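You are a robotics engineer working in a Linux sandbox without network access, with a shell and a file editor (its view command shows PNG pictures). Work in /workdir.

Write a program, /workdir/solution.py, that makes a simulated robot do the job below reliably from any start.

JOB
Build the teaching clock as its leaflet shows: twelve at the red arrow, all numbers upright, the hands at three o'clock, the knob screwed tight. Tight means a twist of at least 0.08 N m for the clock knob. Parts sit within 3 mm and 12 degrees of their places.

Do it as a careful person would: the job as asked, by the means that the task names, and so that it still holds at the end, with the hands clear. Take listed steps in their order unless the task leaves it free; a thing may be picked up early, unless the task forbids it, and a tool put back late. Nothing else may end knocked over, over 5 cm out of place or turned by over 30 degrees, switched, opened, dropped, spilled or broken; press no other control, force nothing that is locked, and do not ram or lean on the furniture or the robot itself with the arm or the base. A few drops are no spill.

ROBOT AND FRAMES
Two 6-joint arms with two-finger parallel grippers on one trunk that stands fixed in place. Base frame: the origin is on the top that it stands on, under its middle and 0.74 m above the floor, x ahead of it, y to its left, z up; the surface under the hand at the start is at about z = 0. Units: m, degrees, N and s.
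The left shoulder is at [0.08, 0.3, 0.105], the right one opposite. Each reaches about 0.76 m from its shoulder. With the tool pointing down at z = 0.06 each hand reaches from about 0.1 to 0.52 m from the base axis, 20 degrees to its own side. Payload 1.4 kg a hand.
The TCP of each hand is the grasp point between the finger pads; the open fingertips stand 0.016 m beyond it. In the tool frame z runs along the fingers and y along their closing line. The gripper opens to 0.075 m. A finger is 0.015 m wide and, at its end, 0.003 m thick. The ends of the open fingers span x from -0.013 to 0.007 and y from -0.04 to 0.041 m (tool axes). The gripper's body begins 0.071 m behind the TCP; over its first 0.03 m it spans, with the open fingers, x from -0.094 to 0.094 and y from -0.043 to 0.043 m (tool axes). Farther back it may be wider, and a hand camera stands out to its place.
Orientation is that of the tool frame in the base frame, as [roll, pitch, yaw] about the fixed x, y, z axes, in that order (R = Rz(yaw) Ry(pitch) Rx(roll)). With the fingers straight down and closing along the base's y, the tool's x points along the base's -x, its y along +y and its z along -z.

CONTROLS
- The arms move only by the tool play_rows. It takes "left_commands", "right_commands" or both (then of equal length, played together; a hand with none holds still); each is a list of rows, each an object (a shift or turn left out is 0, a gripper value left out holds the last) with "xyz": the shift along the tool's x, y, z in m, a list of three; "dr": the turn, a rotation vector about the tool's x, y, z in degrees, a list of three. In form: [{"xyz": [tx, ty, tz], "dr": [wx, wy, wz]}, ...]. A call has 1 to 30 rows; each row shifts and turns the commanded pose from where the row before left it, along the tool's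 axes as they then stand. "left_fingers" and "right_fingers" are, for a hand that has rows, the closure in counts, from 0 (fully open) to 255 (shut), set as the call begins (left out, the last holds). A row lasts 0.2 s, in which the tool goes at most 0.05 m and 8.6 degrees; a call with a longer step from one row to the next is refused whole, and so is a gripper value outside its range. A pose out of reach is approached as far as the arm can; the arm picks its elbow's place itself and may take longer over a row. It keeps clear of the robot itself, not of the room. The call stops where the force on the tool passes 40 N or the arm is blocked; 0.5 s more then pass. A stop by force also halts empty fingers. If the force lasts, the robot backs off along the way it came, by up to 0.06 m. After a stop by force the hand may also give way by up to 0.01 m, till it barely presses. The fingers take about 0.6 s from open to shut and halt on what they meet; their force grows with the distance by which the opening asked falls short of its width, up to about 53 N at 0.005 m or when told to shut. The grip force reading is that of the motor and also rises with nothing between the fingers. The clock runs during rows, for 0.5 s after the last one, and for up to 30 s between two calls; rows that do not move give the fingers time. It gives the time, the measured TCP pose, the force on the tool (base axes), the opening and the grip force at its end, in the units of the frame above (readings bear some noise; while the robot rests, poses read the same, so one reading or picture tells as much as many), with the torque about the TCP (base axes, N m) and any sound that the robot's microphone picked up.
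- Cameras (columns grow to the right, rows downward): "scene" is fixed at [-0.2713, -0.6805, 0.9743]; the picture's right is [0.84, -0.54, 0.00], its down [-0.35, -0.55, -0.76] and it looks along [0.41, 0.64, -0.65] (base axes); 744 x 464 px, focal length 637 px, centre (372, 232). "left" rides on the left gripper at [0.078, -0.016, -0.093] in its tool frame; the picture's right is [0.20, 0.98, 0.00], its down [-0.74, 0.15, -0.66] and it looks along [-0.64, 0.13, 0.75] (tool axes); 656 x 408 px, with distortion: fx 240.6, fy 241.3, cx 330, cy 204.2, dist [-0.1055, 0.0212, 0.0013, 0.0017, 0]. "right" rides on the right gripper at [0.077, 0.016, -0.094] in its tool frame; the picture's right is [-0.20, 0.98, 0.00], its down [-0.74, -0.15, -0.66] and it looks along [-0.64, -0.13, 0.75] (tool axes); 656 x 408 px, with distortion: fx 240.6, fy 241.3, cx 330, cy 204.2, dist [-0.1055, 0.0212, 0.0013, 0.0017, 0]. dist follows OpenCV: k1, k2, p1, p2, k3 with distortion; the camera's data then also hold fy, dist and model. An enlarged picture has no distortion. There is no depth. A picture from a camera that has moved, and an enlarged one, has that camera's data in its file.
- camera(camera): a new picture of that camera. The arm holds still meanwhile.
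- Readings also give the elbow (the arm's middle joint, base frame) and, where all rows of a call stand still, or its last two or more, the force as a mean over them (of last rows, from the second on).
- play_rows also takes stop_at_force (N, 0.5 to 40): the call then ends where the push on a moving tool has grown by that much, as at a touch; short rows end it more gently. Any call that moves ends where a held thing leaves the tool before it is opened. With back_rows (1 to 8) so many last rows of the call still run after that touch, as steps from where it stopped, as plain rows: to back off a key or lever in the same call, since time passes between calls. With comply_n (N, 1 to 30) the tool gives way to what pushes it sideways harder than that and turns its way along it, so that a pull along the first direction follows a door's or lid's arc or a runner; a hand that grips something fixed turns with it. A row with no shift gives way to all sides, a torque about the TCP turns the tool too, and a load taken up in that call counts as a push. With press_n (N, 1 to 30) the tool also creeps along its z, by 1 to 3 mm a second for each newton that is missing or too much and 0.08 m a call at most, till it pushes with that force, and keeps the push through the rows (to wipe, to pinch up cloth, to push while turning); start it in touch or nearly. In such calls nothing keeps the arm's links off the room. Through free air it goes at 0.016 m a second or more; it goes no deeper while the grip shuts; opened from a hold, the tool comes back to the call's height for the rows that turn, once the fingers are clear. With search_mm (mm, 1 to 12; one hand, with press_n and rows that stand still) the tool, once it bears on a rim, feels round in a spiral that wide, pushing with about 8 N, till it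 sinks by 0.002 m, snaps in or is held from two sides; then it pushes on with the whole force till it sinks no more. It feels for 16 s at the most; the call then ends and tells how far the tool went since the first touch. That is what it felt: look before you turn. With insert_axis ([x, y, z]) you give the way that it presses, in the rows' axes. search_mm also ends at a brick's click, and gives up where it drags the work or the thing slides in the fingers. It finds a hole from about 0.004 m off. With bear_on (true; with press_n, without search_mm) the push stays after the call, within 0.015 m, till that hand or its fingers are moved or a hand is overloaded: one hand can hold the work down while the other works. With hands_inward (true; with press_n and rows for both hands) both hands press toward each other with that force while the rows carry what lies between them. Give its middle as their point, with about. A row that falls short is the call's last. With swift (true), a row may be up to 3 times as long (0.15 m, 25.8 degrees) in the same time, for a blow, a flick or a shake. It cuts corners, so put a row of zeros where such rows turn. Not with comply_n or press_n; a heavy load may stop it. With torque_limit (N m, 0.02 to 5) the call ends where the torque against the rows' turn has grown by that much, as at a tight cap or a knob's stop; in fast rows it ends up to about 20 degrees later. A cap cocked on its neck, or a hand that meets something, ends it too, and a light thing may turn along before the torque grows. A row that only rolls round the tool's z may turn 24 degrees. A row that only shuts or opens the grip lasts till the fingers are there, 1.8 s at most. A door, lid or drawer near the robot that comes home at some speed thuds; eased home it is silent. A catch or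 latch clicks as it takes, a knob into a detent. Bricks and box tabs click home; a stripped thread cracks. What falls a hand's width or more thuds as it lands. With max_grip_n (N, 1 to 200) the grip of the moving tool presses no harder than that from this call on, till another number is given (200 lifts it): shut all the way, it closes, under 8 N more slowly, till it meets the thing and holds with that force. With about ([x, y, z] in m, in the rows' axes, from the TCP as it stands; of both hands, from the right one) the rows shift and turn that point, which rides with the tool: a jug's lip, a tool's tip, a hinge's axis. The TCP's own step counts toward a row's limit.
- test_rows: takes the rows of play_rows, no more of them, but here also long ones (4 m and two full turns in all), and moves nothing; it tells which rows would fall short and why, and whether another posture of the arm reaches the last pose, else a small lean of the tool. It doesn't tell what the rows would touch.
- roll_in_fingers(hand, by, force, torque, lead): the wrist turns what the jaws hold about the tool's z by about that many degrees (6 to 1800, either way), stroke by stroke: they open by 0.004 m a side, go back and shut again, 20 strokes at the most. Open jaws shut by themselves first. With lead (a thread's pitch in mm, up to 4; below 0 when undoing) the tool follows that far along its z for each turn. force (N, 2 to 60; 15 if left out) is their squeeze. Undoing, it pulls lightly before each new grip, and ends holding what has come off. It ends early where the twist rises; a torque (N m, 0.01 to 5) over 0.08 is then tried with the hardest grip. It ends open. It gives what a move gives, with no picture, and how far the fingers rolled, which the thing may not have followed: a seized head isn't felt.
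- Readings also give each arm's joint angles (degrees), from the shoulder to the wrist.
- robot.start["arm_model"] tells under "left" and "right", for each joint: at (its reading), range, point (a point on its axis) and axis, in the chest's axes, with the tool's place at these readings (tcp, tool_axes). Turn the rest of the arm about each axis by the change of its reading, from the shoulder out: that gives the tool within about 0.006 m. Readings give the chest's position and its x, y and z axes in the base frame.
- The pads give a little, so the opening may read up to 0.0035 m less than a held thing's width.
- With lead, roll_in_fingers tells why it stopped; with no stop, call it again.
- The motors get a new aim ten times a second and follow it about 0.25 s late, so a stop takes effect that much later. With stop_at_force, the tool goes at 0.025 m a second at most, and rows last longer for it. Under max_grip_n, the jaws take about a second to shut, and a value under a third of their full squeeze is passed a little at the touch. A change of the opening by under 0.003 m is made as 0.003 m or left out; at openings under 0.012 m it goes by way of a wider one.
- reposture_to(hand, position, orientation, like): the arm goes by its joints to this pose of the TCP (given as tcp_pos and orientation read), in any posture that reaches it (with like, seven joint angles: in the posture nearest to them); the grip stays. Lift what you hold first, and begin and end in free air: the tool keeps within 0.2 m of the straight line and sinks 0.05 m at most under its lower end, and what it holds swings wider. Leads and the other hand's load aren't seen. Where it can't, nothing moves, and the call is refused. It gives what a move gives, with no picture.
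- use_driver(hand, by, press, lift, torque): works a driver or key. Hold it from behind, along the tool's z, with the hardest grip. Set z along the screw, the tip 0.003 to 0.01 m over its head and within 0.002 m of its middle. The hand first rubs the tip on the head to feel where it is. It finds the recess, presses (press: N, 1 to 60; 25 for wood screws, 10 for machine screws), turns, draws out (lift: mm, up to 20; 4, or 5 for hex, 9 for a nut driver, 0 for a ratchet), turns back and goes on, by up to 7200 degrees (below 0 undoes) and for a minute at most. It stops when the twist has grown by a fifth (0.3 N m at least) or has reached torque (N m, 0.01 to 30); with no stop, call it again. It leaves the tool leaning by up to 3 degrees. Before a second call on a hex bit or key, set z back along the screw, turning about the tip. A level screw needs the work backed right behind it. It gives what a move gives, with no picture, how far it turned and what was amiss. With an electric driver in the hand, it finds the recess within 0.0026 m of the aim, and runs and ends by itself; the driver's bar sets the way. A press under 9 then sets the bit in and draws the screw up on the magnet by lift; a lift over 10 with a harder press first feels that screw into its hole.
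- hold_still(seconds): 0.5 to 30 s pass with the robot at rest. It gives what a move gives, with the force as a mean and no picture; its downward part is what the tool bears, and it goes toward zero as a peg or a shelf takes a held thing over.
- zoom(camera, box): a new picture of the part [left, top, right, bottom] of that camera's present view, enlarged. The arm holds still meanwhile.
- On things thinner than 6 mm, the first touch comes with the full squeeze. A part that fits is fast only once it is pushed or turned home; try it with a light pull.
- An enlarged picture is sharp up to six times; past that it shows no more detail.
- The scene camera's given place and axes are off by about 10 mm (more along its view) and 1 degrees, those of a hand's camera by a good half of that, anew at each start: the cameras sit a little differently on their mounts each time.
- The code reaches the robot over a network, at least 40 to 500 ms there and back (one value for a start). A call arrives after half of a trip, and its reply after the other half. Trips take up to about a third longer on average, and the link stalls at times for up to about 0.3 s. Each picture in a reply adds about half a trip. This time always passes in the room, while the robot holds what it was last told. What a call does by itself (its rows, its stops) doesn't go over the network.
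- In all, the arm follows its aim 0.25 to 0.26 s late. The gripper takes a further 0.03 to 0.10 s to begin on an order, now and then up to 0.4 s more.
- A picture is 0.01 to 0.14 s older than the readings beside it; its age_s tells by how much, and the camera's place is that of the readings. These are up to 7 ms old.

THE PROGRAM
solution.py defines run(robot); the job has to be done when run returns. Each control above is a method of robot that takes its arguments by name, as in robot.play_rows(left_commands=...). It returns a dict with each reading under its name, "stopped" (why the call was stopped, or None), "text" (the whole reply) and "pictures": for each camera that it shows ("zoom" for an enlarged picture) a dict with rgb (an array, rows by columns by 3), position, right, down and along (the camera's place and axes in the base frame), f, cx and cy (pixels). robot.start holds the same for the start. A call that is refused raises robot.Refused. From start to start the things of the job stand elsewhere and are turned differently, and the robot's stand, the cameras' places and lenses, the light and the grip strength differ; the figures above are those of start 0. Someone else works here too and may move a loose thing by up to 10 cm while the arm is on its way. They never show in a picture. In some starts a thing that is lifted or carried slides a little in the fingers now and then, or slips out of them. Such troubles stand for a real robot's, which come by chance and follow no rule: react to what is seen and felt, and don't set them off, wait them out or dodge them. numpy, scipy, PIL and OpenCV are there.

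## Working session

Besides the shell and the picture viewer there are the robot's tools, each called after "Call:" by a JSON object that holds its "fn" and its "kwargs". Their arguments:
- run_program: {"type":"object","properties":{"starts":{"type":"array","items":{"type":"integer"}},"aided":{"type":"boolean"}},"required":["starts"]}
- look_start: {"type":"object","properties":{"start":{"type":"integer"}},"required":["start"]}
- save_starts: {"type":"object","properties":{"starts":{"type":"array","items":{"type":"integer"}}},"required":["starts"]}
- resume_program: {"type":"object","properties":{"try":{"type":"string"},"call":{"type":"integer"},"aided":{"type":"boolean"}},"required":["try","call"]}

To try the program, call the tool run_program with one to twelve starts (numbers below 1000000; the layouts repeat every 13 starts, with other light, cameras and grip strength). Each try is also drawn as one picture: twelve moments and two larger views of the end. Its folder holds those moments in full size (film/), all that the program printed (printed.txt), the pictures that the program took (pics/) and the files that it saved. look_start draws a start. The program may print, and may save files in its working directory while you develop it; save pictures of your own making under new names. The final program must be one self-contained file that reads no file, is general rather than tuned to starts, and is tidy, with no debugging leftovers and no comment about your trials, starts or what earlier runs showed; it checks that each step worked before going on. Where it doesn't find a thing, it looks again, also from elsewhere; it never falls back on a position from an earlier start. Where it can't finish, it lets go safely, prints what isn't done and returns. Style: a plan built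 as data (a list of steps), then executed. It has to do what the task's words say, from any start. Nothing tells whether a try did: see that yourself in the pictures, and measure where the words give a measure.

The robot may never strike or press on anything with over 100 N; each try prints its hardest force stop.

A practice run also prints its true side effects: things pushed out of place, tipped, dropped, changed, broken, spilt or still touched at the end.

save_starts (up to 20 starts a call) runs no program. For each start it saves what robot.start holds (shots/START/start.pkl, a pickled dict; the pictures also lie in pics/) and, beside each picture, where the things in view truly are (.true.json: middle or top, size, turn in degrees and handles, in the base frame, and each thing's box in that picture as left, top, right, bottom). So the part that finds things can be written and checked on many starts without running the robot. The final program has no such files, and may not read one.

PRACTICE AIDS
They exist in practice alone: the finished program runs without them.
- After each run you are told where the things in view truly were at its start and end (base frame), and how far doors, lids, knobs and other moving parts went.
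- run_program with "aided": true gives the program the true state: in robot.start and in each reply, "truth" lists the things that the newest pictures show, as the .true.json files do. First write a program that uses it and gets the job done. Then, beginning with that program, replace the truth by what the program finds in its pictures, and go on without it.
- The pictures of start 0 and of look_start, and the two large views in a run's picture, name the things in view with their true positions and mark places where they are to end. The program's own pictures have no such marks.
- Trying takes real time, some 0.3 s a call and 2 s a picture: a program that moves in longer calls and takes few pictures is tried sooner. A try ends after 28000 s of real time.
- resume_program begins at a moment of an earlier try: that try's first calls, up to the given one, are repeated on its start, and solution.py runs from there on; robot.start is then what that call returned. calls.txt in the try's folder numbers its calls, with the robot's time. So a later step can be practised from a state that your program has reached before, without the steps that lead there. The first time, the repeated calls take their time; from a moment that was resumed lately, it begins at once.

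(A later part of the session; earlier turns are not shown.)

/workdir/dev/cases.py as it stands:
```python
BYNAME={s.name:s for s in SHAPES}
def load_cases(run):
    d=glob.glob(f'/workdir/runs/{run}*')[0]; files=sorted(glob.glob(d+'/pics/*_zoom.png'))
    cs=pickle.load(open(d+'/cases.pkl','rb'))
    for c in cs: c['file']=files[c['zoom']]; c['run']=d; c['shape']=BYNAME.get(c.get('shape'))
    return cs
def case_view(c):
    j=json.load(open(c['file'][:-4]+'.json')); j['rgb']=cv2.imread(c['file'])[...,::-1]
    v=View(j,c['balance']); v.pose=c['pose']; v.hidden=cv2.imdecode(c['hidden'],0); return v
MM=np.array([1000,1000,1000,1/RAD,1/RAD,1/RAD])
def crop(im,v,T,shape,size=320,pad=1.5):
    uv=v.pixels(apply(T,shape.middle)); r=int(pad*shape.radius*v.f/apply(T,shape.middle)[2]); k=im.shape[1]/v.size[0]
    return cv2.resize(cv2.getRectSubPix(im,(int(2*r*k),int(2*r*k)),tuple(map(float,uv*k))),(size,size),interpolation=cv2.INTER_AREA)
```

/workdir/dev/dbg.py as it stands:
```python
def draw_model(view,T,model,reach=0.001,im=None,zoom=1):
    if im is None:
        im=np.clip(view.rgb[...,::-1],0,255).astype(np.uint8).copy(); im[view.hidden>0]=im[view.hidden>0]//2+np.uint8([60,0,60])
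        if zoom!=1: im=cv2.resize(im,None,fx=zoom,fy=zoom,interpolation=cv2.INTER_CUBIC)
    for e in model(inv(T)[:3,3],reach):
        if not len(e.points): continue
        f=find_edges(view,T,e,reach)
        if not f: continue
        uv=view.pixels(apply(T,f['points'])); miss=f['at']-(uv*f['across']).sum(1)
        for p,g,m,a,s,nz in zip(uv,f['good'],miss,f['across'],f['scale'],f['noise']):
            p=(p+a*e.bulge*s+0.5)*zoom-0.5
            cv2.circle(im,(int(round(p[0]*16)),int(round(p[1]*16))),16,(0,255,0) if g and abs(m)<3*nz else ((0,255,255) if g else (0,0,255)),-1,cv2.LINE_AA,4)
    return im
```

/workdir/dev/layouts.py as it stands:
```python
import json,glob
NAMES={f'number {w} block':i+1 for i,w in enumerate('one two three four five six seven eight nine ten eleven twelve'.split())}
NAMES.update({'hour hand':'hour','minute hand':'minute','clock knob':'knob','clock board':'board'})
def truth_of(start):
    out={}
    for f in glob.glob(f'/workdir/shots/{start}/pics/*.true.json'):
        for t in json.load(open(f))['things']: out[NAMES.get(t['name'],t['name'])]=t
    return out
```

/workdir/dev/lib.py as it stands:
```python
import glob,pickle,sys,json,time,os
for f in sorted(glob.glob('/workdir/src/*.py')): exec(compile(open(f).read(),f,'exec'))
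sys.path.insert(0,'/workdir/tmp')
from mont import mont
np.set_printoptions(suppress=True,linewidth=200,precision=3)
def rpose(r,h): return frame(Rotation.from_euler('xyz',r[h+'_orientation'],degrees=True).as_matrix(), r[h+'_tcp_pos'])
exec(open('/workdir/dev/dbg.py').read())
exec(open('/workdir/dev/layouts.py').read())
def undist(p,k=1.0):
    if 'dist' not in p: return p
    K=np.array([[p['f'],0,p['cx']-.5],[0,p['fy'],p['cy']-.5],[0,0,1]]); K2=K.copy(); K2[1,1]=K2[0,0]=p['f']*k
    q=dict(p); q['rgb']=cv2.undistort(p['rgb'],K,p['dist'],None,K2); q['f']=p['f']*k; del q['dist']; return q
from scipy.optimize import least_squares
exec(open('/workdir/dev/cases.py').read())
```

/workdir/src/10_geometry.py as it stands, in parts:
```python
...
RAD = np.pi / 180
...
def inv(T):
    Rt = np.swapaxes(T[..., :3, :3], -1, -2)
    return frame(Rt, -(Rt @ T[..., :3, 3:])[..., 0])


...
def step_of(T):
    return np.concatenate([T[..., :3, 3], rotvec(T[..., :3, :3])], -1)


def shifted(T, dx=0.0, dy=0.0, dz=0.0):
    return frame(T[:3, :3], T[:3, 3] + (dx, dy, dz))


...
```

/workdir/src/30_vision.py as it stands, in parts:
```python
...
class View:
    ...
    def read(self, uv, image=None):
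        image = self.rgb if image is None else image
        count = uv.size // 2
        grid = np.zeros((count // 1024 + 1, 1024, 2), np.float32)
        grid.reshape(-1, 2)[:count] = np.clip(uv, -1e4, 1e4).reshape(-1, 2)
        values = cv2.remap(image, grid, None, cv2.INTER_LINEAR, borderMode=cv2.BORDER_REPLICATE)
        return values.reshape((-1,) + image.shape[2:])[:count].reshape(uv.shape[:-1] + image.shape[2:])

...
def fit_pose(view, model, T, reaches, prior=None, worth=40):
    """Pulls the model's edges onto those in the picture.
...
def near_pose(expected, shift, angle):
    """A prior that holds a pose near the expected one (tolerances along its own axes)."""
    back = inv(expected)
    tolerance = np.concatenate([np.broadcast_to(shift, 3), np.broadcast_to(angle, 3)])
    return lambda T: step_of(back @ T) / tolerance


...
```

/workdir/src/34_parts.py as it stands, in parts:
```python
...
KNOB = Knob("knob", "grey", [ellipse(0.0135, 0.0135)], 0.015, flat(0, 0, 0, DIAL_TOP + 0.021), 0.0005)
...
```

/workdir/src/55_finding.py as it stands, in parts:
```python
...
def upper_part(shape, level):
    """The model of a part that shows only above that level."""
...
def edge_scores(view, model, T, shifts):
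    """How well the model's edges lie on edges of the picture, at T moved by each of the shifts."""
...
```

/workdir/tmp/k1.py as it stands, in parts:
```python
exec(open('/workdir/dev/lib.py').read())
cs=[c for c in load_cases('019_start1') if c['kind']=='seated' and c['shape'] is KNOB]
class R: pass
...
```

```bash
cd /workdir; cat src/34_parts.py src/55_finding.py
```

```text
# ---------------------------------------------------------------------------
# The parts, and how they are told apart and located in a picture
# ---------------------------------------------------------------------------

def beyond(points, outline):
    """How far the points lie outside a convex outline."""
    return ((points[..., None, :] - outline) * edge_normals(outline)).sum(-1).max(-1)


class Shape:
    """A kind of part: upright convex prisms on z = 0, with a colour and a seat on the board."""

    def __init__(self, name, colour, outlines, height, seat, rounding, numeral=()):
        self.name, self.colour, self.outlines, self.height = name, colour, outlines, height
        self.seat, self.rounding = seat, rounding
        self.pieces = [prism(o, 0, height) for o in outlines]
        self.corners = np.vstack(self.pieces)
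        self.middle = (self.corners.min(0) + self.corners.max(0)) / 2
        self.radius = norm(self.corners - self.middle).max()
        self.numeral = [np.array(stroke.split(), float).reshape(-1, 2) * 1e-4 for stroke in numeral]
        self.is_round = np.ptp(norm(outlines[-1])) < 1e-6 and len(outlines[-1]) > 8
        self.symmetry = 1 if not numeral else 24 if self.is_round else self.turns_that_fit(outlines[0])
        self.ink = -1 if colour == "yellow" else 1
        rim = []
        for outline in outlines:
            points, normals = samples(outline, 0.0012, 0.0008)
            free = np.all([beyond(points, o) > 0.001 for o in outlines if o is not outline] + [points[:, 0] < 1], 0)
            rim.append(np.stack([points - rounding * normals, normals])[:, free])
        self.rim, self.normals = np.concatenate(rim, 1)
        self.uprights = [corner for o in outlines if len(o) <= 6
                         for corner in zip(grown(o, -0.3 * rounding), np.roll(edge_normals(o), 1, 0), edge_normals(o))
                         if norm(corner[0]) > 0.012]

    @staticmethod
    def turns_that_fit(outline):
        return max(n for n in (1, 2, 4, 6) if beyond(outline @ turn(2, 2 * np.pi / n)[:2, :2], outline).max() < 1e-4)

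    def paint(self, colours):
        return likeness(tint(colours), self.colour)

    def model(self, eye, reach):
        """From afar the outline of the paint; from near by every edge, as glare and shade spoil the colour."""
        def against_background(inner, outer):
            return (self.paint(inner) > 0.5) & (self.paint(outer) < 0.5)

        def painted(inner, outer):
            return self.paint(inner) > 0.3

        def in_view(points):
            at_top = points[:, :2] + (eye - points)[:, :2] * (top - points[:, 2:]) / max(eye[2], 2 * top)
            return np.all([beyond(at_top, outline) > -r for outline in self.outlines], 0)

        r, top = self.rounding, self.height - self.rounding
        facing = (unit(eye - lift(self.rim, top))[:, :2] * self.normals).sum(1)
        overlook = unit(eye - (0, 0, top))[2]
        far, near = facing < 0, facing > 0.06
        foot = (facing > 0.2 * (reach < 0.003)) & in_view(lift(self.rim + r * self.normals, r))
        if reach >= 0.003:
            return [level_edges(self.rim[side], self.normals[side], z, self.paint, against_background, bulge=r)
                    for side, z in ((far, top), (foot, r))]
        face = np.clip(overlook / 0.3, 0, 1)
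        edges = [
            level_edges(self.rim[far], self.normals[far], top, any_change, bulge=r, weight=max(face, 0.01), blur=1.5e-4),
            level_edges(self.rim[foot], self.normals[foot], r, any_change, painted, bulge=r, blur=1.5e-4),
            level_edges(self.rim[near] + 0.7 * r * self.normals[near], self.normals[near], top + 0.7 * r,
                        any_change, weight=0.6 if self.numeral else 0.25, blur=3e-4),
        ]
        for corner, before, after in self.uprights:
            points = lift(np.tile(corner, (int(self.height / 0.0012) - 2, 1)), 0.0)
            points[:, 2] = np.linspace(0.002, self.height - 0.002, len(points))
            shown = np.array([before, after]) @ unit(eye - points.mean(0))[:2]
            if shown.max() > 0.2 and abs(shown).min() > 0.03:
                points = points[in_view(points + lift(2 * r * unit(before + after), 0))]
                outward = np.tile(lift(unit(before + after), 0), (len(points), 1))
                upward = np.tile((0, 0, 1), (len(points), 1))
                edges.append(Edges(points, outward, upward, any_change, weight=0.5, blur=3e-4))
        if self.numeral and face > 0:
            points, normals = map(np.vstack, zip(*[samples(s, 0.001, 0.0003) for s in self.numeral]))
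            edges.append(level_edges(points, normals, self.height + 0.0005, lambda c: 2 * self.ink * brightness(c),
                                     weight=0.4 * face, blur=1.5e-4))
        return edges


class Pointer(Shape):
    """A clock hand: a hub with a hole, and a blade whose tip shows best how it is tilted."""

    def __init__(self, name, colour, length, seat):
        blade = np.array([(0.0065, 0), (0.0065, length - 0.0117), (0, length), (-0.0065, length - 0.0117), (-0.0065, 0)])
        super().__init__(name, colour, [ellipse(0.0128, 0.0128), blade], 0.01, seat, 0.0002)
        self.length = length
        repeats = np.where(self.rim[:, 1] > length - 0.0117, 3, 1)
        self.rim, self.normals = np.repeat(self.rim, repeats, 0), np.repeat(self.normals, repeats, 0)

    def model(self, eye, reach):
        edges = super().model(eye, reach)
        if reach < 0.003 and unit(eye)[2] > 0.5:
            around, bore = heading(np.arange(24) * 15 * RAD), 0.0043
            bottom, top = 0.0008, self.height - 0.0008
            lit = around[norm(bore * around + eye[:2] * (top - bottom) / eye[2]) < bore]
            edges += [level_edges(bore * around, around, top, any_change, weight=0.6, blur=2e-4),
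                      level_edges(bore * lit, lit, bottom, any_change, blur=1.5e-4)]
        return edges


class Knob(Shape):
    """Pale and fluted, with a flat disc on top."""

    def model(self, eye, reach):
        around, top = heading(np.arange(48) * 7.5 * RAD), 0.0117
        body = np.vstack([prism(0.0131 * around, 0, 0.0128), lift(top * around, self.height)])
        outline = silhouette([body], eye, 0.0012)
        if reach >= 0.003:
            return [Edges(*outline, lambda c: 2 * brightness(c), lambda a, b: is_plain(a))]
        near = around[around @ unit(eye)[:2] > -0.2]
        return [Edges(*outline, any_change, lambda a, b: is_plain(a), blur=2.5e-4),
                level_edges(top * near, near, self.height, lambda c: 3 * brightness(c), weight=0.5, blur=1.5e-4)]


def block(number):
    seat = flat(*pocket_centre(number), 0, POCKET_FLOOR)
    return Shape(f"block {number}", BLOCK_COLOURS[number - 1], [OUTLINES[BLOCK_SHAPES[number - 1]]],
                 0.025, seat, 0.0006, NUMERALS.get(number, ()))


BLOCKS = [block(number) for number in range(1, 13)]
HOUR_HAND = Pointer("hour hand", "red", 0.044, flat(0, 0, -np.pi / 2, DIAL_TOP))
MINUTE_HAND = Pointer("minute hand", "blue", 0.065, flat(0, 0, 0, DIAL_TOP + 0.01))
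KNOB = Knob("knob", "grey", [ellipse(0.0135, 0.0135)], 0.015, flat(0, 0, 0, DIAL_TOP + 0.021), 0.0005)
POINTERS = [HOUR_HAND, MINUTE_HAND]
SHAPES = BLOCKS + POINTERS + [KNOB]


# ---------------------------------------------------------------------------
# Finding the board and the parts without knowing where they are
# ---------------------------------------------------------------------------

TABLE_GREY = 110


def white_balance(view):
    """Gains that make the table's colour, the commonest dull one ahead of the robot, a middle grey."""
    colours, seen = from_above(view, MAP, 0)
    colours = colours[seen & (norm(MAP - (0.25, 0)) < 0.36)]
    if len(colours) < 150:
        return np.ones(3)
    colours = colours[colours.sum(1) > 0.7 * np.median(colours.sum(1))]
    tints, middle, grey = tint(colours), np.zeros(2), TABLE_GREY * np.ones(3)
    for width in (0.2, 0.12, 0.08, 0.05, 0.03, 0.02):
        near = norm(tints - middle) < width
        if near.sum() < 40:
            break
        middle, grey = np.median(tints[near], 0), np.median(colours[near], 0)
    return TABLE_GREY / grey


def from_above(view, grid, z):
    """The picture laid out on a level grid, and where it is seen at all."""
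    local = apply(inv(view.pose), lift(grid, z))
    uv = view.pixels(local)
    return view.read(uv), view.visible(uv) & (local[..., 2] > 0.03)


def spot_board(view):
    """Likely poses of the board: a ring of wood round a pale dial, with a red arrow on it."""
    cell = 0.005
    grid = np.stack(np.meshgrid(np.arange(-0.1, 0.85, cell), np.arange(-0.7, 0.8, cell), indexing="ij"), -1)
    colours, seen = from_above(view, grid, BOARD_TOP)
    plain = is_plain(colours)
    pale = plain & (colours.mean(-1) > 1.15 * TABLE_GREY)
    radius = cell * norm(np.stack(np.mgrid[-30:31, -30:31], -1))
    score = 0
    for sign, inner, outer in ((~plain, 0.074, 0.119), (pale, 0.015, 0.062), (plain, 0.132, 0.15)):
        ring = np.float32((radius > inner) & (radius < outer))
        score = score + cv2.filter2D(np.float32(seen * (2.0 * sign - 1)), -1, ring / ring.sum())
    wood = cv2.filter2D(np.float32(seen & is_wood(colours)), -1, np.float32(abs(radius - 0.095) < 0.025))
    score[wood < 100] = 0
    if score.max() < 1.0:
        return []
    centre = grid.reshape(-1, 2)[score.argmax()]
    angles = np.arange(120) * 3 * RAD
    colours, seen = from_above(view, centre + heading(angles)[:, None] * np.linspace(0.043, 0.06, 8)[:, None], DIAL_TOP)
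    red = ndimage.gaussian_filter1d((likeness(tint(colours), "red") * seen).mean(1), 2, mode="wrap")
    return [flat(*centre, angles[red.argmax()] - np.pi / 2)] if red.max() > 0.1 else []


def paint_mask(view, colour):
    smooth = cv2.GaussianBlur(view.rgb, (0, 0), 0.7)
    if colour != "grey":
        return likeness(tint(smooth), colour) > 0.5
    size = int(0.07 * view.scale(view.ground(view.size / 2, 0)))
    light = smooth.sum(-1)
    small = cv2.resize(light, None, fx=9 / max(size, 9), fy=9 / max(size, 9), interpolation=cv2.INTER_AREA)
    around = cv2.resize(ndimage.median_filter(small, 9), tuple(view.size))
    return is_plain(smooth) & (light > 1.25 * around)


class Blob:
    """A patch of one paint that is about as large as a part."""

    def __init__(self, view, colour, mask, window):
        self.colour, self.mask, self.window = colour, mask, window
        self.corner = np.array([window[1].start, window[0].start])
        self.uv = np.stack([columns, rows], 1) + self.corner
        self.middle = view.ground(self.uv.mean(0), 0.012)
        self.scale = view.scale(self.middle)
        slant = -unit(self.middle - view.pose[:3, 3]) @ view.pose[:3, 2]
        self.area = len(rows) / self.scale ** 2 * abs(slant)
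        self.length = np.ptp(self.uv, axis=0).max() / self.scale
        rim = ndimage.binary_dilation(np.pad(mask, 2), iterations=2)
        self.shown = view.visible(np.argwhere(rim & ~np.pad(mask, 2))[:, ::-1] + self.corner - 2.0).mean()


def find_blobs(view, colours):
    blobs = []
    for colour in colours:
        labels, _ = ndimage.label(paint_mask(view, colour) & (view.hidden == 0))
        for index, window in enumerate(ndimage.find_objects(labels)):
            mask = labels[window] == index + 1
            if mask.sum() < 12:
                continue
            blob = Blob(view, colour, ndimage.binary_fill_holes(mask), window)
            least, most, longest = (2e-4, 9e-4, 0.045) if colour == "grey" else (2.5e-4, 3.5e-3, 0.12)
            if least < blob.area < most and blob.length < longest and norm(blob.middle) < 1.1 and blob.scale > 0:
                blobs.append(blob)
    return blobs


def resting_poses(shape):
    """Ways a part can lie on the table, upright first, with its middle over the origin."""
    turns = [np.eye(3), turn(1, np.pi)]
    if shape in BLOCKS:
        normals = edge_normals(shape.outlines[0])
        for normal in normals[::1 if len(normals) < 8 else 4 if shape.is_round else 12]:
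            turns.append(turn(1, np.pi / 2) @ turn(2, -np.arctan2(normal[1], normal[0])))
    return [frame(R, -R @ shape.middle * (1, 1, 0) - (0, 0, (shape.corners @ R[2]).min())) for R in turns]


def match_blob(view, blob, shape, rest):
    """Scores and poses of the shape, resting in that way, turned to cover the blob."""
    size = 72
    zoom = size / (2.3 * shape.radius * blob.scale + 0.6 * blob.length * blob.scale)
    centre = blob.uv.mean(0)
    grid = centre + (np.stack(np.mgrid[:size, :size][::-1], -1) - size / 2) / zoom
    body = view.read(grid - blob.corner + 1, np.pad(np.float32(blob.mask), 1))
    light = view.read(grid, cv2.GaussianBlur(brightness(view.rgb), (0, 0), max(0.4 / zoom, 0.3)))
    core = cv2.erode(np.uint8(body > 0.5), np.ones((5, 5), np.uint8)) > 0
    plain = 1 - shape.paint(view.read(grid))
    ink = core * np.clip(plain * np.sign(shape.ink * (light - np.median(light[body > 0.5]))), 0, 1)
    ink = cv2.GaussianBlur(np.float32(ink), (0, 0), 1.0)
    shown = view.visible(grid)

    def drawn(T):
        def cells(points):
            return np.int32(16 * ((view.project(apply(T, points)) - centre) * zoom + size / 2))

        solid_part, marks = np.zeros((2, size, size), np.uint8)
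        for piece in shape.pieces:
            cv2.fillConvexPoly(solid_part, cv2.convexHull(cells(piece)), 1, shift=4)
        if shape.numeral and apply(inv(T), view.pose[:3, 3])[2] > shape.height + 0.03:
            cv2.fillPoly(marks, [cells(lift(stroke, shape.height)) for stroke in shape.numeral], 1, shift=4)
        return solid_part * shown, marks * shown

    height = apply(rest, shape.middle)[2]
    found = []
    for yaw in np.arange(0, 360, 8) * RAD:
        at = view.ground(centre, height)
        T = flat(*at[:2], yaw) @ rest
        for _ in range(1 if blob.shown > 0.95 else 3):
            moments = cv2.moments(drawn(T)[0])
            off = (np.array([moments["m10"], moments["m01"]]) / max(moments["m00"], 1) - size / 2) / zoom
            T = shifted(T, *(view.ground(centre - off, height) - at))
        solid_part, marks = drawn(T)
        score = np.minimum(solid_part, body).sum() / np.maximum(solid_part, body).sum()
        if marks.any():
            marks = cv2.GaussianBlur(np.float32(marks), (0, 0), 1.0)
            score += 0.5 * cv2.matchTemplate(ink, marks[3:-3, 3:-3], cv2.TM_CCORR_NORMED).max() - 0.4
        else:
            score -= min(6 * ink.sum() / body.sum(), 0.4) * (shape in BLOCKS)
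        found.append((score, T))
    return found


def on_table(view, T, play=0.004):
    """A prior for a part that lies on the table near T, given in the base frame."""
    tolerance = np.array([0.02, 0.02, play, 0.7 * RAD, 0.7 * RAD, 0.5])

    def prior(seen):
        now = view.pose @ seen
        return np.concatenate([now[:3, 3] - T[:3, 3], rotvec(now[:3, :3] @ T[:3, :3].T)]) / tolerance
    return prior


def track(view, shape, T, reach, play=0.004):
    """Fits a part that is expected on the table at T."""
    reaches = [r for r in (0.012, 0.008, 0.004, 0.002, 0.001, 0.0007) if r <= reach]
    return fit_pose(view, shape.model, inv(view.pose) @ T, reaches, on_table(view, T, play), 12)


def best_turn(view, shape, fit):
    """Of the turns in which a block's outline looks the same, the one that its number agrees with."""
    T = view.pose @ fit.pose
    turned = [track(view, shape, T @ flat(0, 0, 2 * np.pi * k / shape.symmetry), 0.002) for k in range(1, shape.symmetry)]
    return max([fit] + [other for other in turned if other], key=lambda found: found.support)


def upper_part(shape, level):
    """The model of a part that shows only above that level."""
    def model(eye, reach):
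        every = shape.model(eye, reach)
        for edges in every:
            keep = edges.points[:, 2] >= level
            edges.points, edges.outward, edges.along = edges.points[keep], edges.outward[keep], edges.along[keep]
        return every
    return model


def edge_scores(view, model, T, shifts):
    """How well the model's edges lie on edges of the picture, at T moved by each of the shifts."""
    every = model(inv(T)[:3, 3], 0.001)
    points, along = (np.vstack([getattr(edges, name)[::2] for edges in every]) for name in ("points", "along"))
    weight = np.concatenate([np.full(len(edges.points[::2]), edges.weight) for edges in every])
    local = apply(T, points)
    x, y = unit(view.pixels(local + 1e-4 * along @ T[:3, :3].T) - view.pixels(local)).T
    slopes = view.read(view.pixels(local + shifts[:, None]), view.slopes(0.0004 * view.f / T[2, 3]))
    across = slopes[..., 0] * (y * y - x * x) - slopes[..., 1] * 2 * x * y
    return np.tanh(np.sqrt(np.maximum(across, 0)) / 0.7) @ weight


def track_held(view, shape, tool, held, sunk=0.0, fresh=False):
    """Fits a part between the pads of the tool: it may have slid along them or swung about their line."""
    pads = frame(held[:3, :3] @ turn(2, np.arctan2(-held[1, 0], held[1, 1])))
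    model = upper_part(shape, sunk)
    spins = shape is not KNOB and (shape.is_round or shape not in BLOCKS)

    def fitted(start, shift, swing, spin):
        tolerance = np.array([shift, min(shift, 0.001), shift, 0.7 * RAD, swing * RAD, spin * RAD])

        def prior(T):
            return step_of(inv(pads) @ inv(tool) @ T @ inv(start) @ pads) / tolerance
        return fit_pose(view, model, tool @ start, [0.002, 0.001, 0.0007][shift < 0.001:], prior, 12)

    kept = fitted(held, 0.002, 1, 5) if fresh else fitted(held, 0.0002, 0.2, 0.3)
    if kept and kept.support > (0.85 if shape in POINTERS else 0.75):
        return kept
    steps = np.stack(np.meshgrid(np.arange(-10, 11), 0, np.arange(-10, 17)), -1).reshape(-1, 3) * 1e-3
    angles = np.arange(-30, 31, 3) * RAD
    starts = [frame(turn(1, angle)) @ held for angle in angles]
    if spins:
        starts += [held @ flat(0, 0, angle) for angle in angles]
    scores = np.array([edge_scores(view, model, tool @ start, steps @ tool[:3, :3].T) for start in starts])
    scores *= 1 - 0.25 * (np.resize(abs(angles), len(starts))[:, None] / (30 * RAD) + norm(steps) / 0.03)
    start, step = np.unravel_index(scores.argmax(), scores.shape)
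    slid = fitted(shifted(starts[start], *steps[step]), 0.002, 3, 3)
    if slid and slid.support > max(0.6, kept.support + (0.07 if shape in POINTERS else 0.15) if kept else 0):
        return slid
    return kept if kept and kept.support > 0.5 else None


def recognise(view, blob, shapes, level=0.0):
    """How surely the blob is which of the shapes, with its fit; None if none agrees with the picture."""
    if blob.colour == "grey":
        fit = track(view, KNOB, flat(*view.ground(blob.uv.mean(0), level + KNOB.height)[:2], 0, level), 0.004)
        return (fit.support + 1, KNOB, fit) if fit and fit.support > 0.6 and KNOB in shapes else None
    best = None
    for upright in (True, False):
        guesses = []
        for shape in shapes:
            rests = resting_poses(shape)
            for rest in rests[:1] if upright else rests[1:]:
                found = match_blob(view, blob, shape, shifted(rest, dz=level))
                scores = np.array([score for score, _ in found])
                peaks = np.flatnonzero(scores >= ndimage.maximum_filter1d(scores, 5, mode="wrap"))
                guesses += [(scores[k], shape, found[k][1]) for k in peaks]
        for score, shape, T in sorted(guesses, key=lambda guess: -guess[0])[:4]:
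            fit = track(view, shape, T, 0.004)
            if fit and score > 0.5 and fit.support > 0.6:
                merit = fit.support + score - (0 if upright else 0.15)
                if not best or merit > best[0]:
                    best = merit, shape, fit
        if best and best[0] > 1.65:
            break
    return best
```

```bash
cd /workdir; cat > tmp/k2.py <<'E'
exec(open('/workdir/dev/lib.py').read())
ims=[]
for run,st in (('019_start1',1),('019_start0',0)):
  cs=[c for c in load_cases(run) if c['kind']=='seated' and c['shape'] is KNOB]
  for c in cs:
    v=case_view(c); seat=c['board']@KNOB.seat
    out=[]
    model=upper_part(KNOB,0)
    starts=[c['board']@shifted(KNOB.seat,dz=dz) for dz in np.arange(0,0.011,0.001)]
    sc=[edge_scores(v,model,T,np.zeros((1,3)))[0] for T in starts]
    start=starts[int(np.argmax(sc))]
    for tol in (0.001,0.0002,0.00005):
        fit=fit_pose(v,model,start,[0.002,0.001,0.0007],near_pose(start,(tol,tol,0.004),0.5*RAD),12)
        out.append((np.round(step_of(inv(seat)@fit.pose)[:3]*1000,1).tolist(),round(fit.support,2)))
    e=inv(seat)[:3,3]
    print(c['n'],np.round(e*1000),int(np.argmax(sc)),out)
E
python tmp/k2.py; cat src/30_vision.py | sed -n 95,281p
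```

```text
380 [-24. -77. 147.] 3 [([0.0, -0.3, 3.9], np.float64(0.83)), ([0.0, -0.0, 3.5], np.float64(0.85)), ([0.0, -0.0, 3.4], np.float64(0.85))]
382 [ 79. -19. 135.] 3 [([-0.6, 0.2, 2.3], np.float64(0.62)), ([-0.0, 0.0, 3.2], np.float64(0.61)), ([-0.0, 0.0, 3.3], np.float64(0.61))]
389 [ 77. -18. 112.] 3 [([0.3, 0.0, 3.8], np.float64(0.63)), ([0.0, 0.1, 3.3], np.float64(0.62)), ([0.0, 0.0, 3.3], np.float64(0.62))]
396 [ 78. -19. 114.] 2 [([-0.1, -0.3, 2.4], np.float64(0.66)), ([-0.0, -0.2, 2.6], np.float64(0.67)), ([-0.0, -0.0, 2.7], np.float64(0.7))]
403 [ 77. -19. 113.] 2 [([0.5, 0.1, 3.1], np.float64(0.7)), ([0.1, 0.1, 2.5], np.float64(0.7)), ([0.0, 0.0, 2.4], np.float64(0.66))]
410 [ 77. -18. 113.] 2 [([0.9, -0.1, 3.4], np.float64(0.7)), ([0.1, 0.1, 2.2], np.float64(0.66)), ([0.0, 0.0, 2.1], np.float64(0.69))]
417 [ 77. -19. 113.] 1 [([0.7, -0.3, 2.6], np.float64(0.66)), ([0.1, -0.0, 1.8], np.float64(0.69)), ([0.0, -0.0, 1.7], np.float64(0.7))]
424 [ 76. -18. 113.] 1 [([1.0, -0.3, 2.8], np.float64(0.73)), ([0.0, -0.0, 1.0], np.float64(0.67)), ([0.0, -0.0, 1.1], np.float64(0.69))]
429 [-53. -59. 113.] 0 [([0.3, -0.0, -0.1], np.float64(0.74)), ([0.1, -0.1, 0.2], np.float64(0.76)), ([0.0, -0.0, 0.2], np.float64(0.81))]
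435 [ 78. -18. 112.] 1 [([0.5, -0.2, 1.5], np.float64(0.73)), ([0.0, -0.0, 0.8], np.float64(0.7)), ([0.0, -0.0, 0.8], np.float64(0.7))]
440 [ 78. -18. 112.] 1 [([0.7, -0.1, 1.8], np.float64(0.71)), ([0.1, -0.0, 0.8], np.float64(0.7)), ([0.0, -0.0, 0.7], np.float64(0.71))]
445 [ 78. -18. 113.] 1 [([0.4, 0.1, 1.3], np.float64(0.72)), ([0.0, 0.0, 0.8], np.float64(0.69)), ([0.0, 0.0, 0.8], np.float64(0.69))]
457 [ 78. -18. 135.] 0 [([-0.2, -0.1, -0.0], np.float64(0.78)), ([-0.0, -0.0, 0.2], np.float64(0.79)), ([-0.0, -0.0, 0.3], np.float64(0.77))]
462 [ 76. -20. 112.] 1 [([0.7, 0.0, 1.9], np.float64(0.69)), ([0.0, 0.0, 0.7], np.float64(0.65)), ([0.0, 0.0, 0.6], np.float64(0.64))]
467 [ 76. -20. 113.] 1 [([0.6, -0.2, 1.7], np.float64(0.67)), ([0.0, -0.1, 0.7], np.float64(0.62)), ([0.0, -0.0, 0.6], np.float64(0.63))]
472 [ 76. -21. 113.] 1 [([0.8, -0.3, 2.1], np.float64(0.62)), ([0.0, -0.1, 0.8], np.float64(0.61)), ([0.0, -0.0, 0.8], np.float64(0.61))]
477 [ 76. -22. 113.] 1 [([0.9, -0.1, 2.2], np.float64(0.64)), ([0.0, 0.0, 0.9], np.float64(0.64)), ([0.0, -0.0, 0.8], np.float64(0.63))]
482 [ 75. -25. 113.] 1 [([0.8, -0.2, 2.4], np.float64(0.63)), ([0.1, -0.0, 1.0], np.float64(0.59)), ([0.0, 0.0, 1.0], np.float64(0.63))]
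398 [-25. -79. 156.] 3 [([-0.1, -0.6, 4.4], np.float64(0.81)), ([0.0, -0.1, 3.5], np.float64(0.82)), ([0.0, -0.0, 3.4], np.float64(0.82))]
400 [ 69. -46. 141.] 3 [([-0.3, -0.2, 3.0], np.float64(0.62)), ([-0.1, -0.1, 3.0], np.float64(0.69)), ([-0.0, -0.0, 2.9], np.float64(0.72))]
407 [ 68. -47. 118.] 2 [([-0.3, 0.5, 2.0], np.float64(0.61)), ([-0.0, -0.0, 2.9], np.float64(0.61)), ([-0.0, -0.0, 3.0], np.float64(0.58))]
414 [ 67. -46. 118.] 2 [([-0.3, 0.5, 1.5], np.float64(0.64)), ([0.0, 0.1, 2.2], np.float64(0.65)), ([0.0, 0.0, 2.2], np.float64(0.69))]
421 [ 69. -46. 116.] 1 [([0.1, 0.1, 2.0], np.float64(0.54)), ([0.0, 0.0, 2.0], np.float64(0.53)), ([0.0, 0.0, 2.0], np.float64(0.52))]
428 [ 67. -46. 116.] 1 [([0.0, 0.6, 1.2], np.float64(0.6)), ([0.1, 0.1, 1.8], np.float64(0.58)), ([0.0, 0.0, 1.8], np.float64(0.57))]
435 [ 67. -47. 116.] 1 [([-0.1, 0.1, 1.0], np.float64(0.62)), ([-0.0, 0.0, 1.1], np.float64(0.62)), ([-0.0, 0.0, 1.1], np.float64(0.62))]
442 [ 68. -46. 115.] 0 [([-0.0, 0.3, 0.4], np.float64(0.6)), ([0.0, 0.0, 0.5], np.float64(0.65)), ([0.0, 0.0, 0.6], np.float64(0.66))]
448 [ 68. -45. 116.] 0 [([-0.1, 0.6, -0.5], np.float64(0.54)), ([0.1, 0.1, 0.6], np.float64(0.57)), ([0.0, 0.0, 0.5], np.float64(0.5))]
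453 [ 55. -59. 116.] 0 [([0.1, 0.1, 0.4], np.float64(0.65)), ([0.1, 0.1, 0.4], np.float64(0.66)), ([0.0, 0.0, 0.4], np.float64(0.67))]
458 [ 55. -61. 116.] 1 [([0.7, -0.7, 2.2], np.float64(0.68)), ([0.1, -0.0, 0.6], np.float64(0.65)), ([0.0, -0.0, 0.5], np.float64(0.64))]
463 [ 54. -61. 117.] 0 [([0.4, -0.3, 1.2], np.float64(0.62)), ([0.1, -0.0, 0.6], np.float64(0.63)), ([0.0, 0.0, 0.5], np.float64(0.64))]
475 [ 68. -48. 141.] 0 [([-0.2, 0.6, -0.8], np.float64(0.71)), ([0.0, 0.1, -0.1], np.float64(0.73)), ([0.0, 0.0, -0.0], np.float64(0.72))]
480 [ 56. -60. 116.] 1 [([0.3, -0.1, 0.8], np.float64(0.66)), ([0.1, 0.0, 0.4], np.float64(0.68)), ([0.0, 0.0, 0.5], np.float64(0.66))]
485 [ 56. -61. 117.] 1 [([0.2, 0.1, 0.4], np.float64(0.66)), ([0.1, 0.1, 0.5], np.float64(0.68)), ([0.0, 0.0, 0.5], np.float64(0.68))]
490 [ 55. -61. 116.] 0 [([0.3, -0.4, 1.4], np.float64(0.69)), ([0.0, -0.0, 0.5], np.float64(0.66)), ([0.0, -0.0, 0.5], np.float64(0.66))]
            down, right = np.gradient(smooth * 2.5 * max(key, 1), axis=(0, 1))
            change = np.stack([(right ** 2 - down ** 2).sum(2), 2 * (right * down).sum(2)], -1)
            self.slope_maps[key] = np.float32(change * (self.hidden == 0)[..., None])
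        return self.slope_maps[key]

    def scale(self, point):
        """Pixels a metre at that point."""
        return self.f / apply(inv(self.pose), point)[..., 2]


class Edges:
    """Points on a thing's edges, in its own frame, all of one look.

    contrast maps colours to a value that is high inside, or to channels that may change either
    way; accept judges the colours found inside and outside; a line is a dark stroke; bulge is
    the radius of a rounded edge, and blur how vague its place is.
    """

    def __init__(self, points, outward, along, contrast, accept=None, weight=1.0, line=False, bulge=0.0, blur=1e-4):
        self.points, self.outward, self.along = points, outward, along
        self.contrast, self.accept = contrast, accept
        self.weight, self.line, self.bulge, self.blur = weight, line, bulge, blur


def level_edges(points, normals, z, *look, **more):
    outward = lift(normals, 0.0)
    return Edges(lift(points, z), outward, np.cross((0, 0, 1), outward), *look, **more)


def find_edges(view, T, edges, reach):
    """Looks across each edge for where it truly lies; T is the thing in the camera's frame."""
    local = apply(T, edges.points)
    uv = view.pixels(local)
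    along = unit(view.pixels(local + 1e-4 * edges.along @ T[:3, :3].T) - uv)
    across = along[:, ::-1] * (1, -1)
    outward = view.pixels(local + 1e-4 * edges.outward @ T[:3, :3].T) - uv
    across *= np.where((across * outward).sum(1) < 0, -1, 1)[:, None]
    scale = view.f / np.maximum(local[:, 2], 0.01)
    swell = edges.bulge * scale
    seen = (local[:, 2] > 0.02) & view.inside(uv, 5) & view.visible(uv + across * swell[:, None])
    if not seen.any():
        return None
    uv, along, across, scale, swell = uv[seen], along[seen], across[seen], scale[seen], swell[seen]
    pitch = np.maximum(np.maximum(reach * scale / 14, 0.00012 * scale), 0.7)
    half = int(np.clip(np.ceil((reach * scale / pitch).max()), 2, 14))
    steps = np.arange(-half - 5, half + 6)
    line = uv[:, None] + across[:, None] * (swell[:, None] + pitch[:, None] * steps)[..., None]
    colours = sum(view.read(line + along[:, None] * (k * pitch)[:, None, None]) for k in (-1.2, 0, 1.2)) / 3
    value = edges.contrast(colours)
    kernel = [1, 1, 0, -1, -2, -1, 0, 1, 1] if edges.line else [1, 1, 0.7, 0, -0.7, -1, -1]
    response = ndimage.correlate1d(value, np.array(kernel) / 2.7, axis=1)[:, 5:-5]
    if response.ndim == 3:
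        response = np.log1p(norm(response))
    best = np.argmax(response * (1 - 0.4 * (steps[5:-5] / half) ** 2), 1)
    rows = np.arange(len(uv))
    window = best[:, None] + np.arange(11)
    near = colours[rows[:, None], window]
    inner, outer = near[:, :2].mean(1), near[:, -2:].mean(1)
    if edges.line:
        depth = np.maximum((inner + outer).sum(1)[:, None] / 2 - near[:, 1:-1].sum(2), 0) ** 2
        fine = depth @ np.arange(-4, 5) / (depth.sum(1) + 1e-6)
    else:
        step = inner - outer
        share = ((near[:, 2:-2] - outer[:, None]) * step[:, None]).sum(2) / ((step ** 2).sum(1)[:, None] + 1e-6)
        fine = np.clip(share, -0.3, 1.3).sum(1) - 3.5
    offset = pitch * (steps[5 + best] + fine)
    good = (response[rows, best] > 0.3) & (abs(fine) < 2) & view.visible(line[rows[:, None], window]).all(1)
    if edges.accept:
        good &= edges.accept(inner, outer)
    return {"points": edges.points[seen], "across": across, "scale": scale, "good": good,
            "at": (uv * across).sum(1) + offset, "weight": np.full(len(uv), edges.weight),
            "noise": np.maximum(0.4, edges.blur * scale)}


class Fit:
    """A thing's pose in the camera's frame, with its information matrix and its support."""

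    def __init__(self, pose, information, support, count, scatter):
        self.pose, self.information = pose, information
        self.support, self.count, self.scatter = support, count, scatter


def fit_pose(view, model, T, reaches, prior=None, worth=40):
    """Pulls the model's edges onto those in the picture.

    T is the thing in the camera's frame; prior(T) gives further residuals, in units of
    their own uncertainty; all edge points together count as worth independent ones.
    """
    probes = nudge(np.eye(6) * 1e-5)
    for reach in reaches:
        found = [find_edges(view, T, e, reach) for e in model(inv(T)[:3, 3], reach) if len(e.points)]
        found = [f for f in found if f]
        if not found:
            return None
        data = {key: np.concatenate([f[key] for f in found]) for key in found[0]}
        expected = data["weight"].sum()
        if data["good"].sum() < 12:
            return None
        data = {key: values[data["good"]] for key, values in data.items()}
        noise = data["noise"]
        limit = np.maximum(0.8 * reach * data["scale"], 3 * noise)
        trust = data["weight"] * min(1.0, worth / data["weight"].sum()) / np.maximum(noise, limit / 8) ** 2

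        def misses(pose):
            return (view.pixels(apply(pose, data["points"])) * data["across"]).sum(1) - data["at"]

        for attempt in range(5):
            miss = misses(T)
            J = np.stack([misses(T @ p) - miss for p in probes], 1) / 1e-5
            cut = np.maximum(limit * (1.6 - 0.25 * attempt), 3 * noise)
            w = trust * np.maximum(1 - (miss / cut) ** 2, 0) ** 2
            information = J.T @ (w[:, None] * J)
            H, g = information + np.diag([1e2] * 3 + [1.0] * 3), J.T @ (w * miss)
            if prior:
                extra = prior(T)
                K = np.stack([prior(T @ p) - extra for p in probes], 1) / 1e-5
                H, g = H + K.T @ K, g + K.T @ extra
            T = T @ nudge(-np.linalg.solve(H, g))
    miss = misses(T)
    close = abs(miss) < 3 * noise
    scatter = np.sqrt(np.mean((miss[close] / data["scale"][close]) ** 2)) if close.any() else 1.0
    return Fit(T, information, data["weight"][close].sum() / expected, int(close.sum()), scatter)


def near_pose(expected, shift, angle):
    """A prior that holds a pose near the expected one (tolerances along its own axes)."""
    back = inv(expected)
    tolerance = np.concatenate([np.broadcast_to(shift, 3), np.broadcast_to(angle, 3)])
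    return lambda T: step_of(back @ T) / tolerance


def brightness(colours):
    """Log brightness, scaled so that a clear step is about 1."""
    return np.log(colours.sum(-1) + 20) / 0.35


def any_change(colours):
    return np.log(colours + 15) / 0.25


def is_plain(colours):
    return norm(tint(colours)) < 0.08


def is_wood(colours):
    return likeness(tint(colours), "wood") > 0.5


# ---------------------------------------------------------------------------
# The board in a picture
# ---------------------------------------------------------------------------

def woodness(colours):
    return np.clip(tint(colours) @ TINTS["wood"] / norm(TINTS["wood"]) ** 2, 0, 1.2)


def board_model(empty):
    """Edges of the board, with the pockets of the numbers in empty."""
    def paper(inner, outer):
        return is_plain(inner) & is_plain(outer)

    def ticks(radius, directions):
        return level_edges(radius * directions, directions[:, ::-1] * (1, -1), DIAL_TOP,
                           lambda c: 2 * brightness(c), paper, line=True, weight=2.0)

    around = heading(np.arange(180) * 2 * RAD)
    minutes = heading(np.arange(60) * 6 * RAD)
    hours = np.delete(minutes[::5], 3, 0)
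    dial = level_edges(DIAL_RADIUS * around, around, DIAL_TOP, lambda c: -woodness(c),
                       lambda a, b: is_plain(a) & is_wood(b) & (a.sum(1) > b.sum(1)))
    arrow = level_edges(*samples(ARROW, 0.002, 0.002), DIAL_TOP, lambda c: likeness(tint(c), "red"),
                        lambda a, b: is_plain(b))
    fixed = [dial, arrow, ticks(0.0595, hours), ticks(0.061, hours)]
    walls, facing = np.zeros((0, 2)), np.zeros((0, 2))
    for number in empty:
        points, normals = samples(grown(OUTLINES[BLOCK_SHAPES[number - 1]], POCKET_PLAY), 0.004, 0.002)
        walls, facing = np.vstack([walls, points + pocket_centre(number)]), np.vstack([facing, normals])

    def model(eye, reach):
        away = ((eye[:2] - BOARD_RADIUS * around) * around).sum(1) < 0
        rim = level_edges(BOARD_RADIUS * around, around, np.where(away, BOARD_TOP - BOARD_BEVEL, BOARD_BEVEL),
                          woodness, lambda a, b: is_wood(a) & is_plain(b), weight=0.4)
        shown = ((walls - eye[:2]) * facing).sum(1) > 0.2 * eye[2]
        pockets = level_edges(walls[shown], facing[shown], BOARD_TOP - BOARD_BEVEL, lambda c: -2 * brightness(c),
                              lambda a, b: is_wood(a) & is_wood(b), weight=0.6)
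        return fixed + [rim, pockets] + ([ticks(0.0642, minutes)] if reach < 0.0025 else [])
    return model
```

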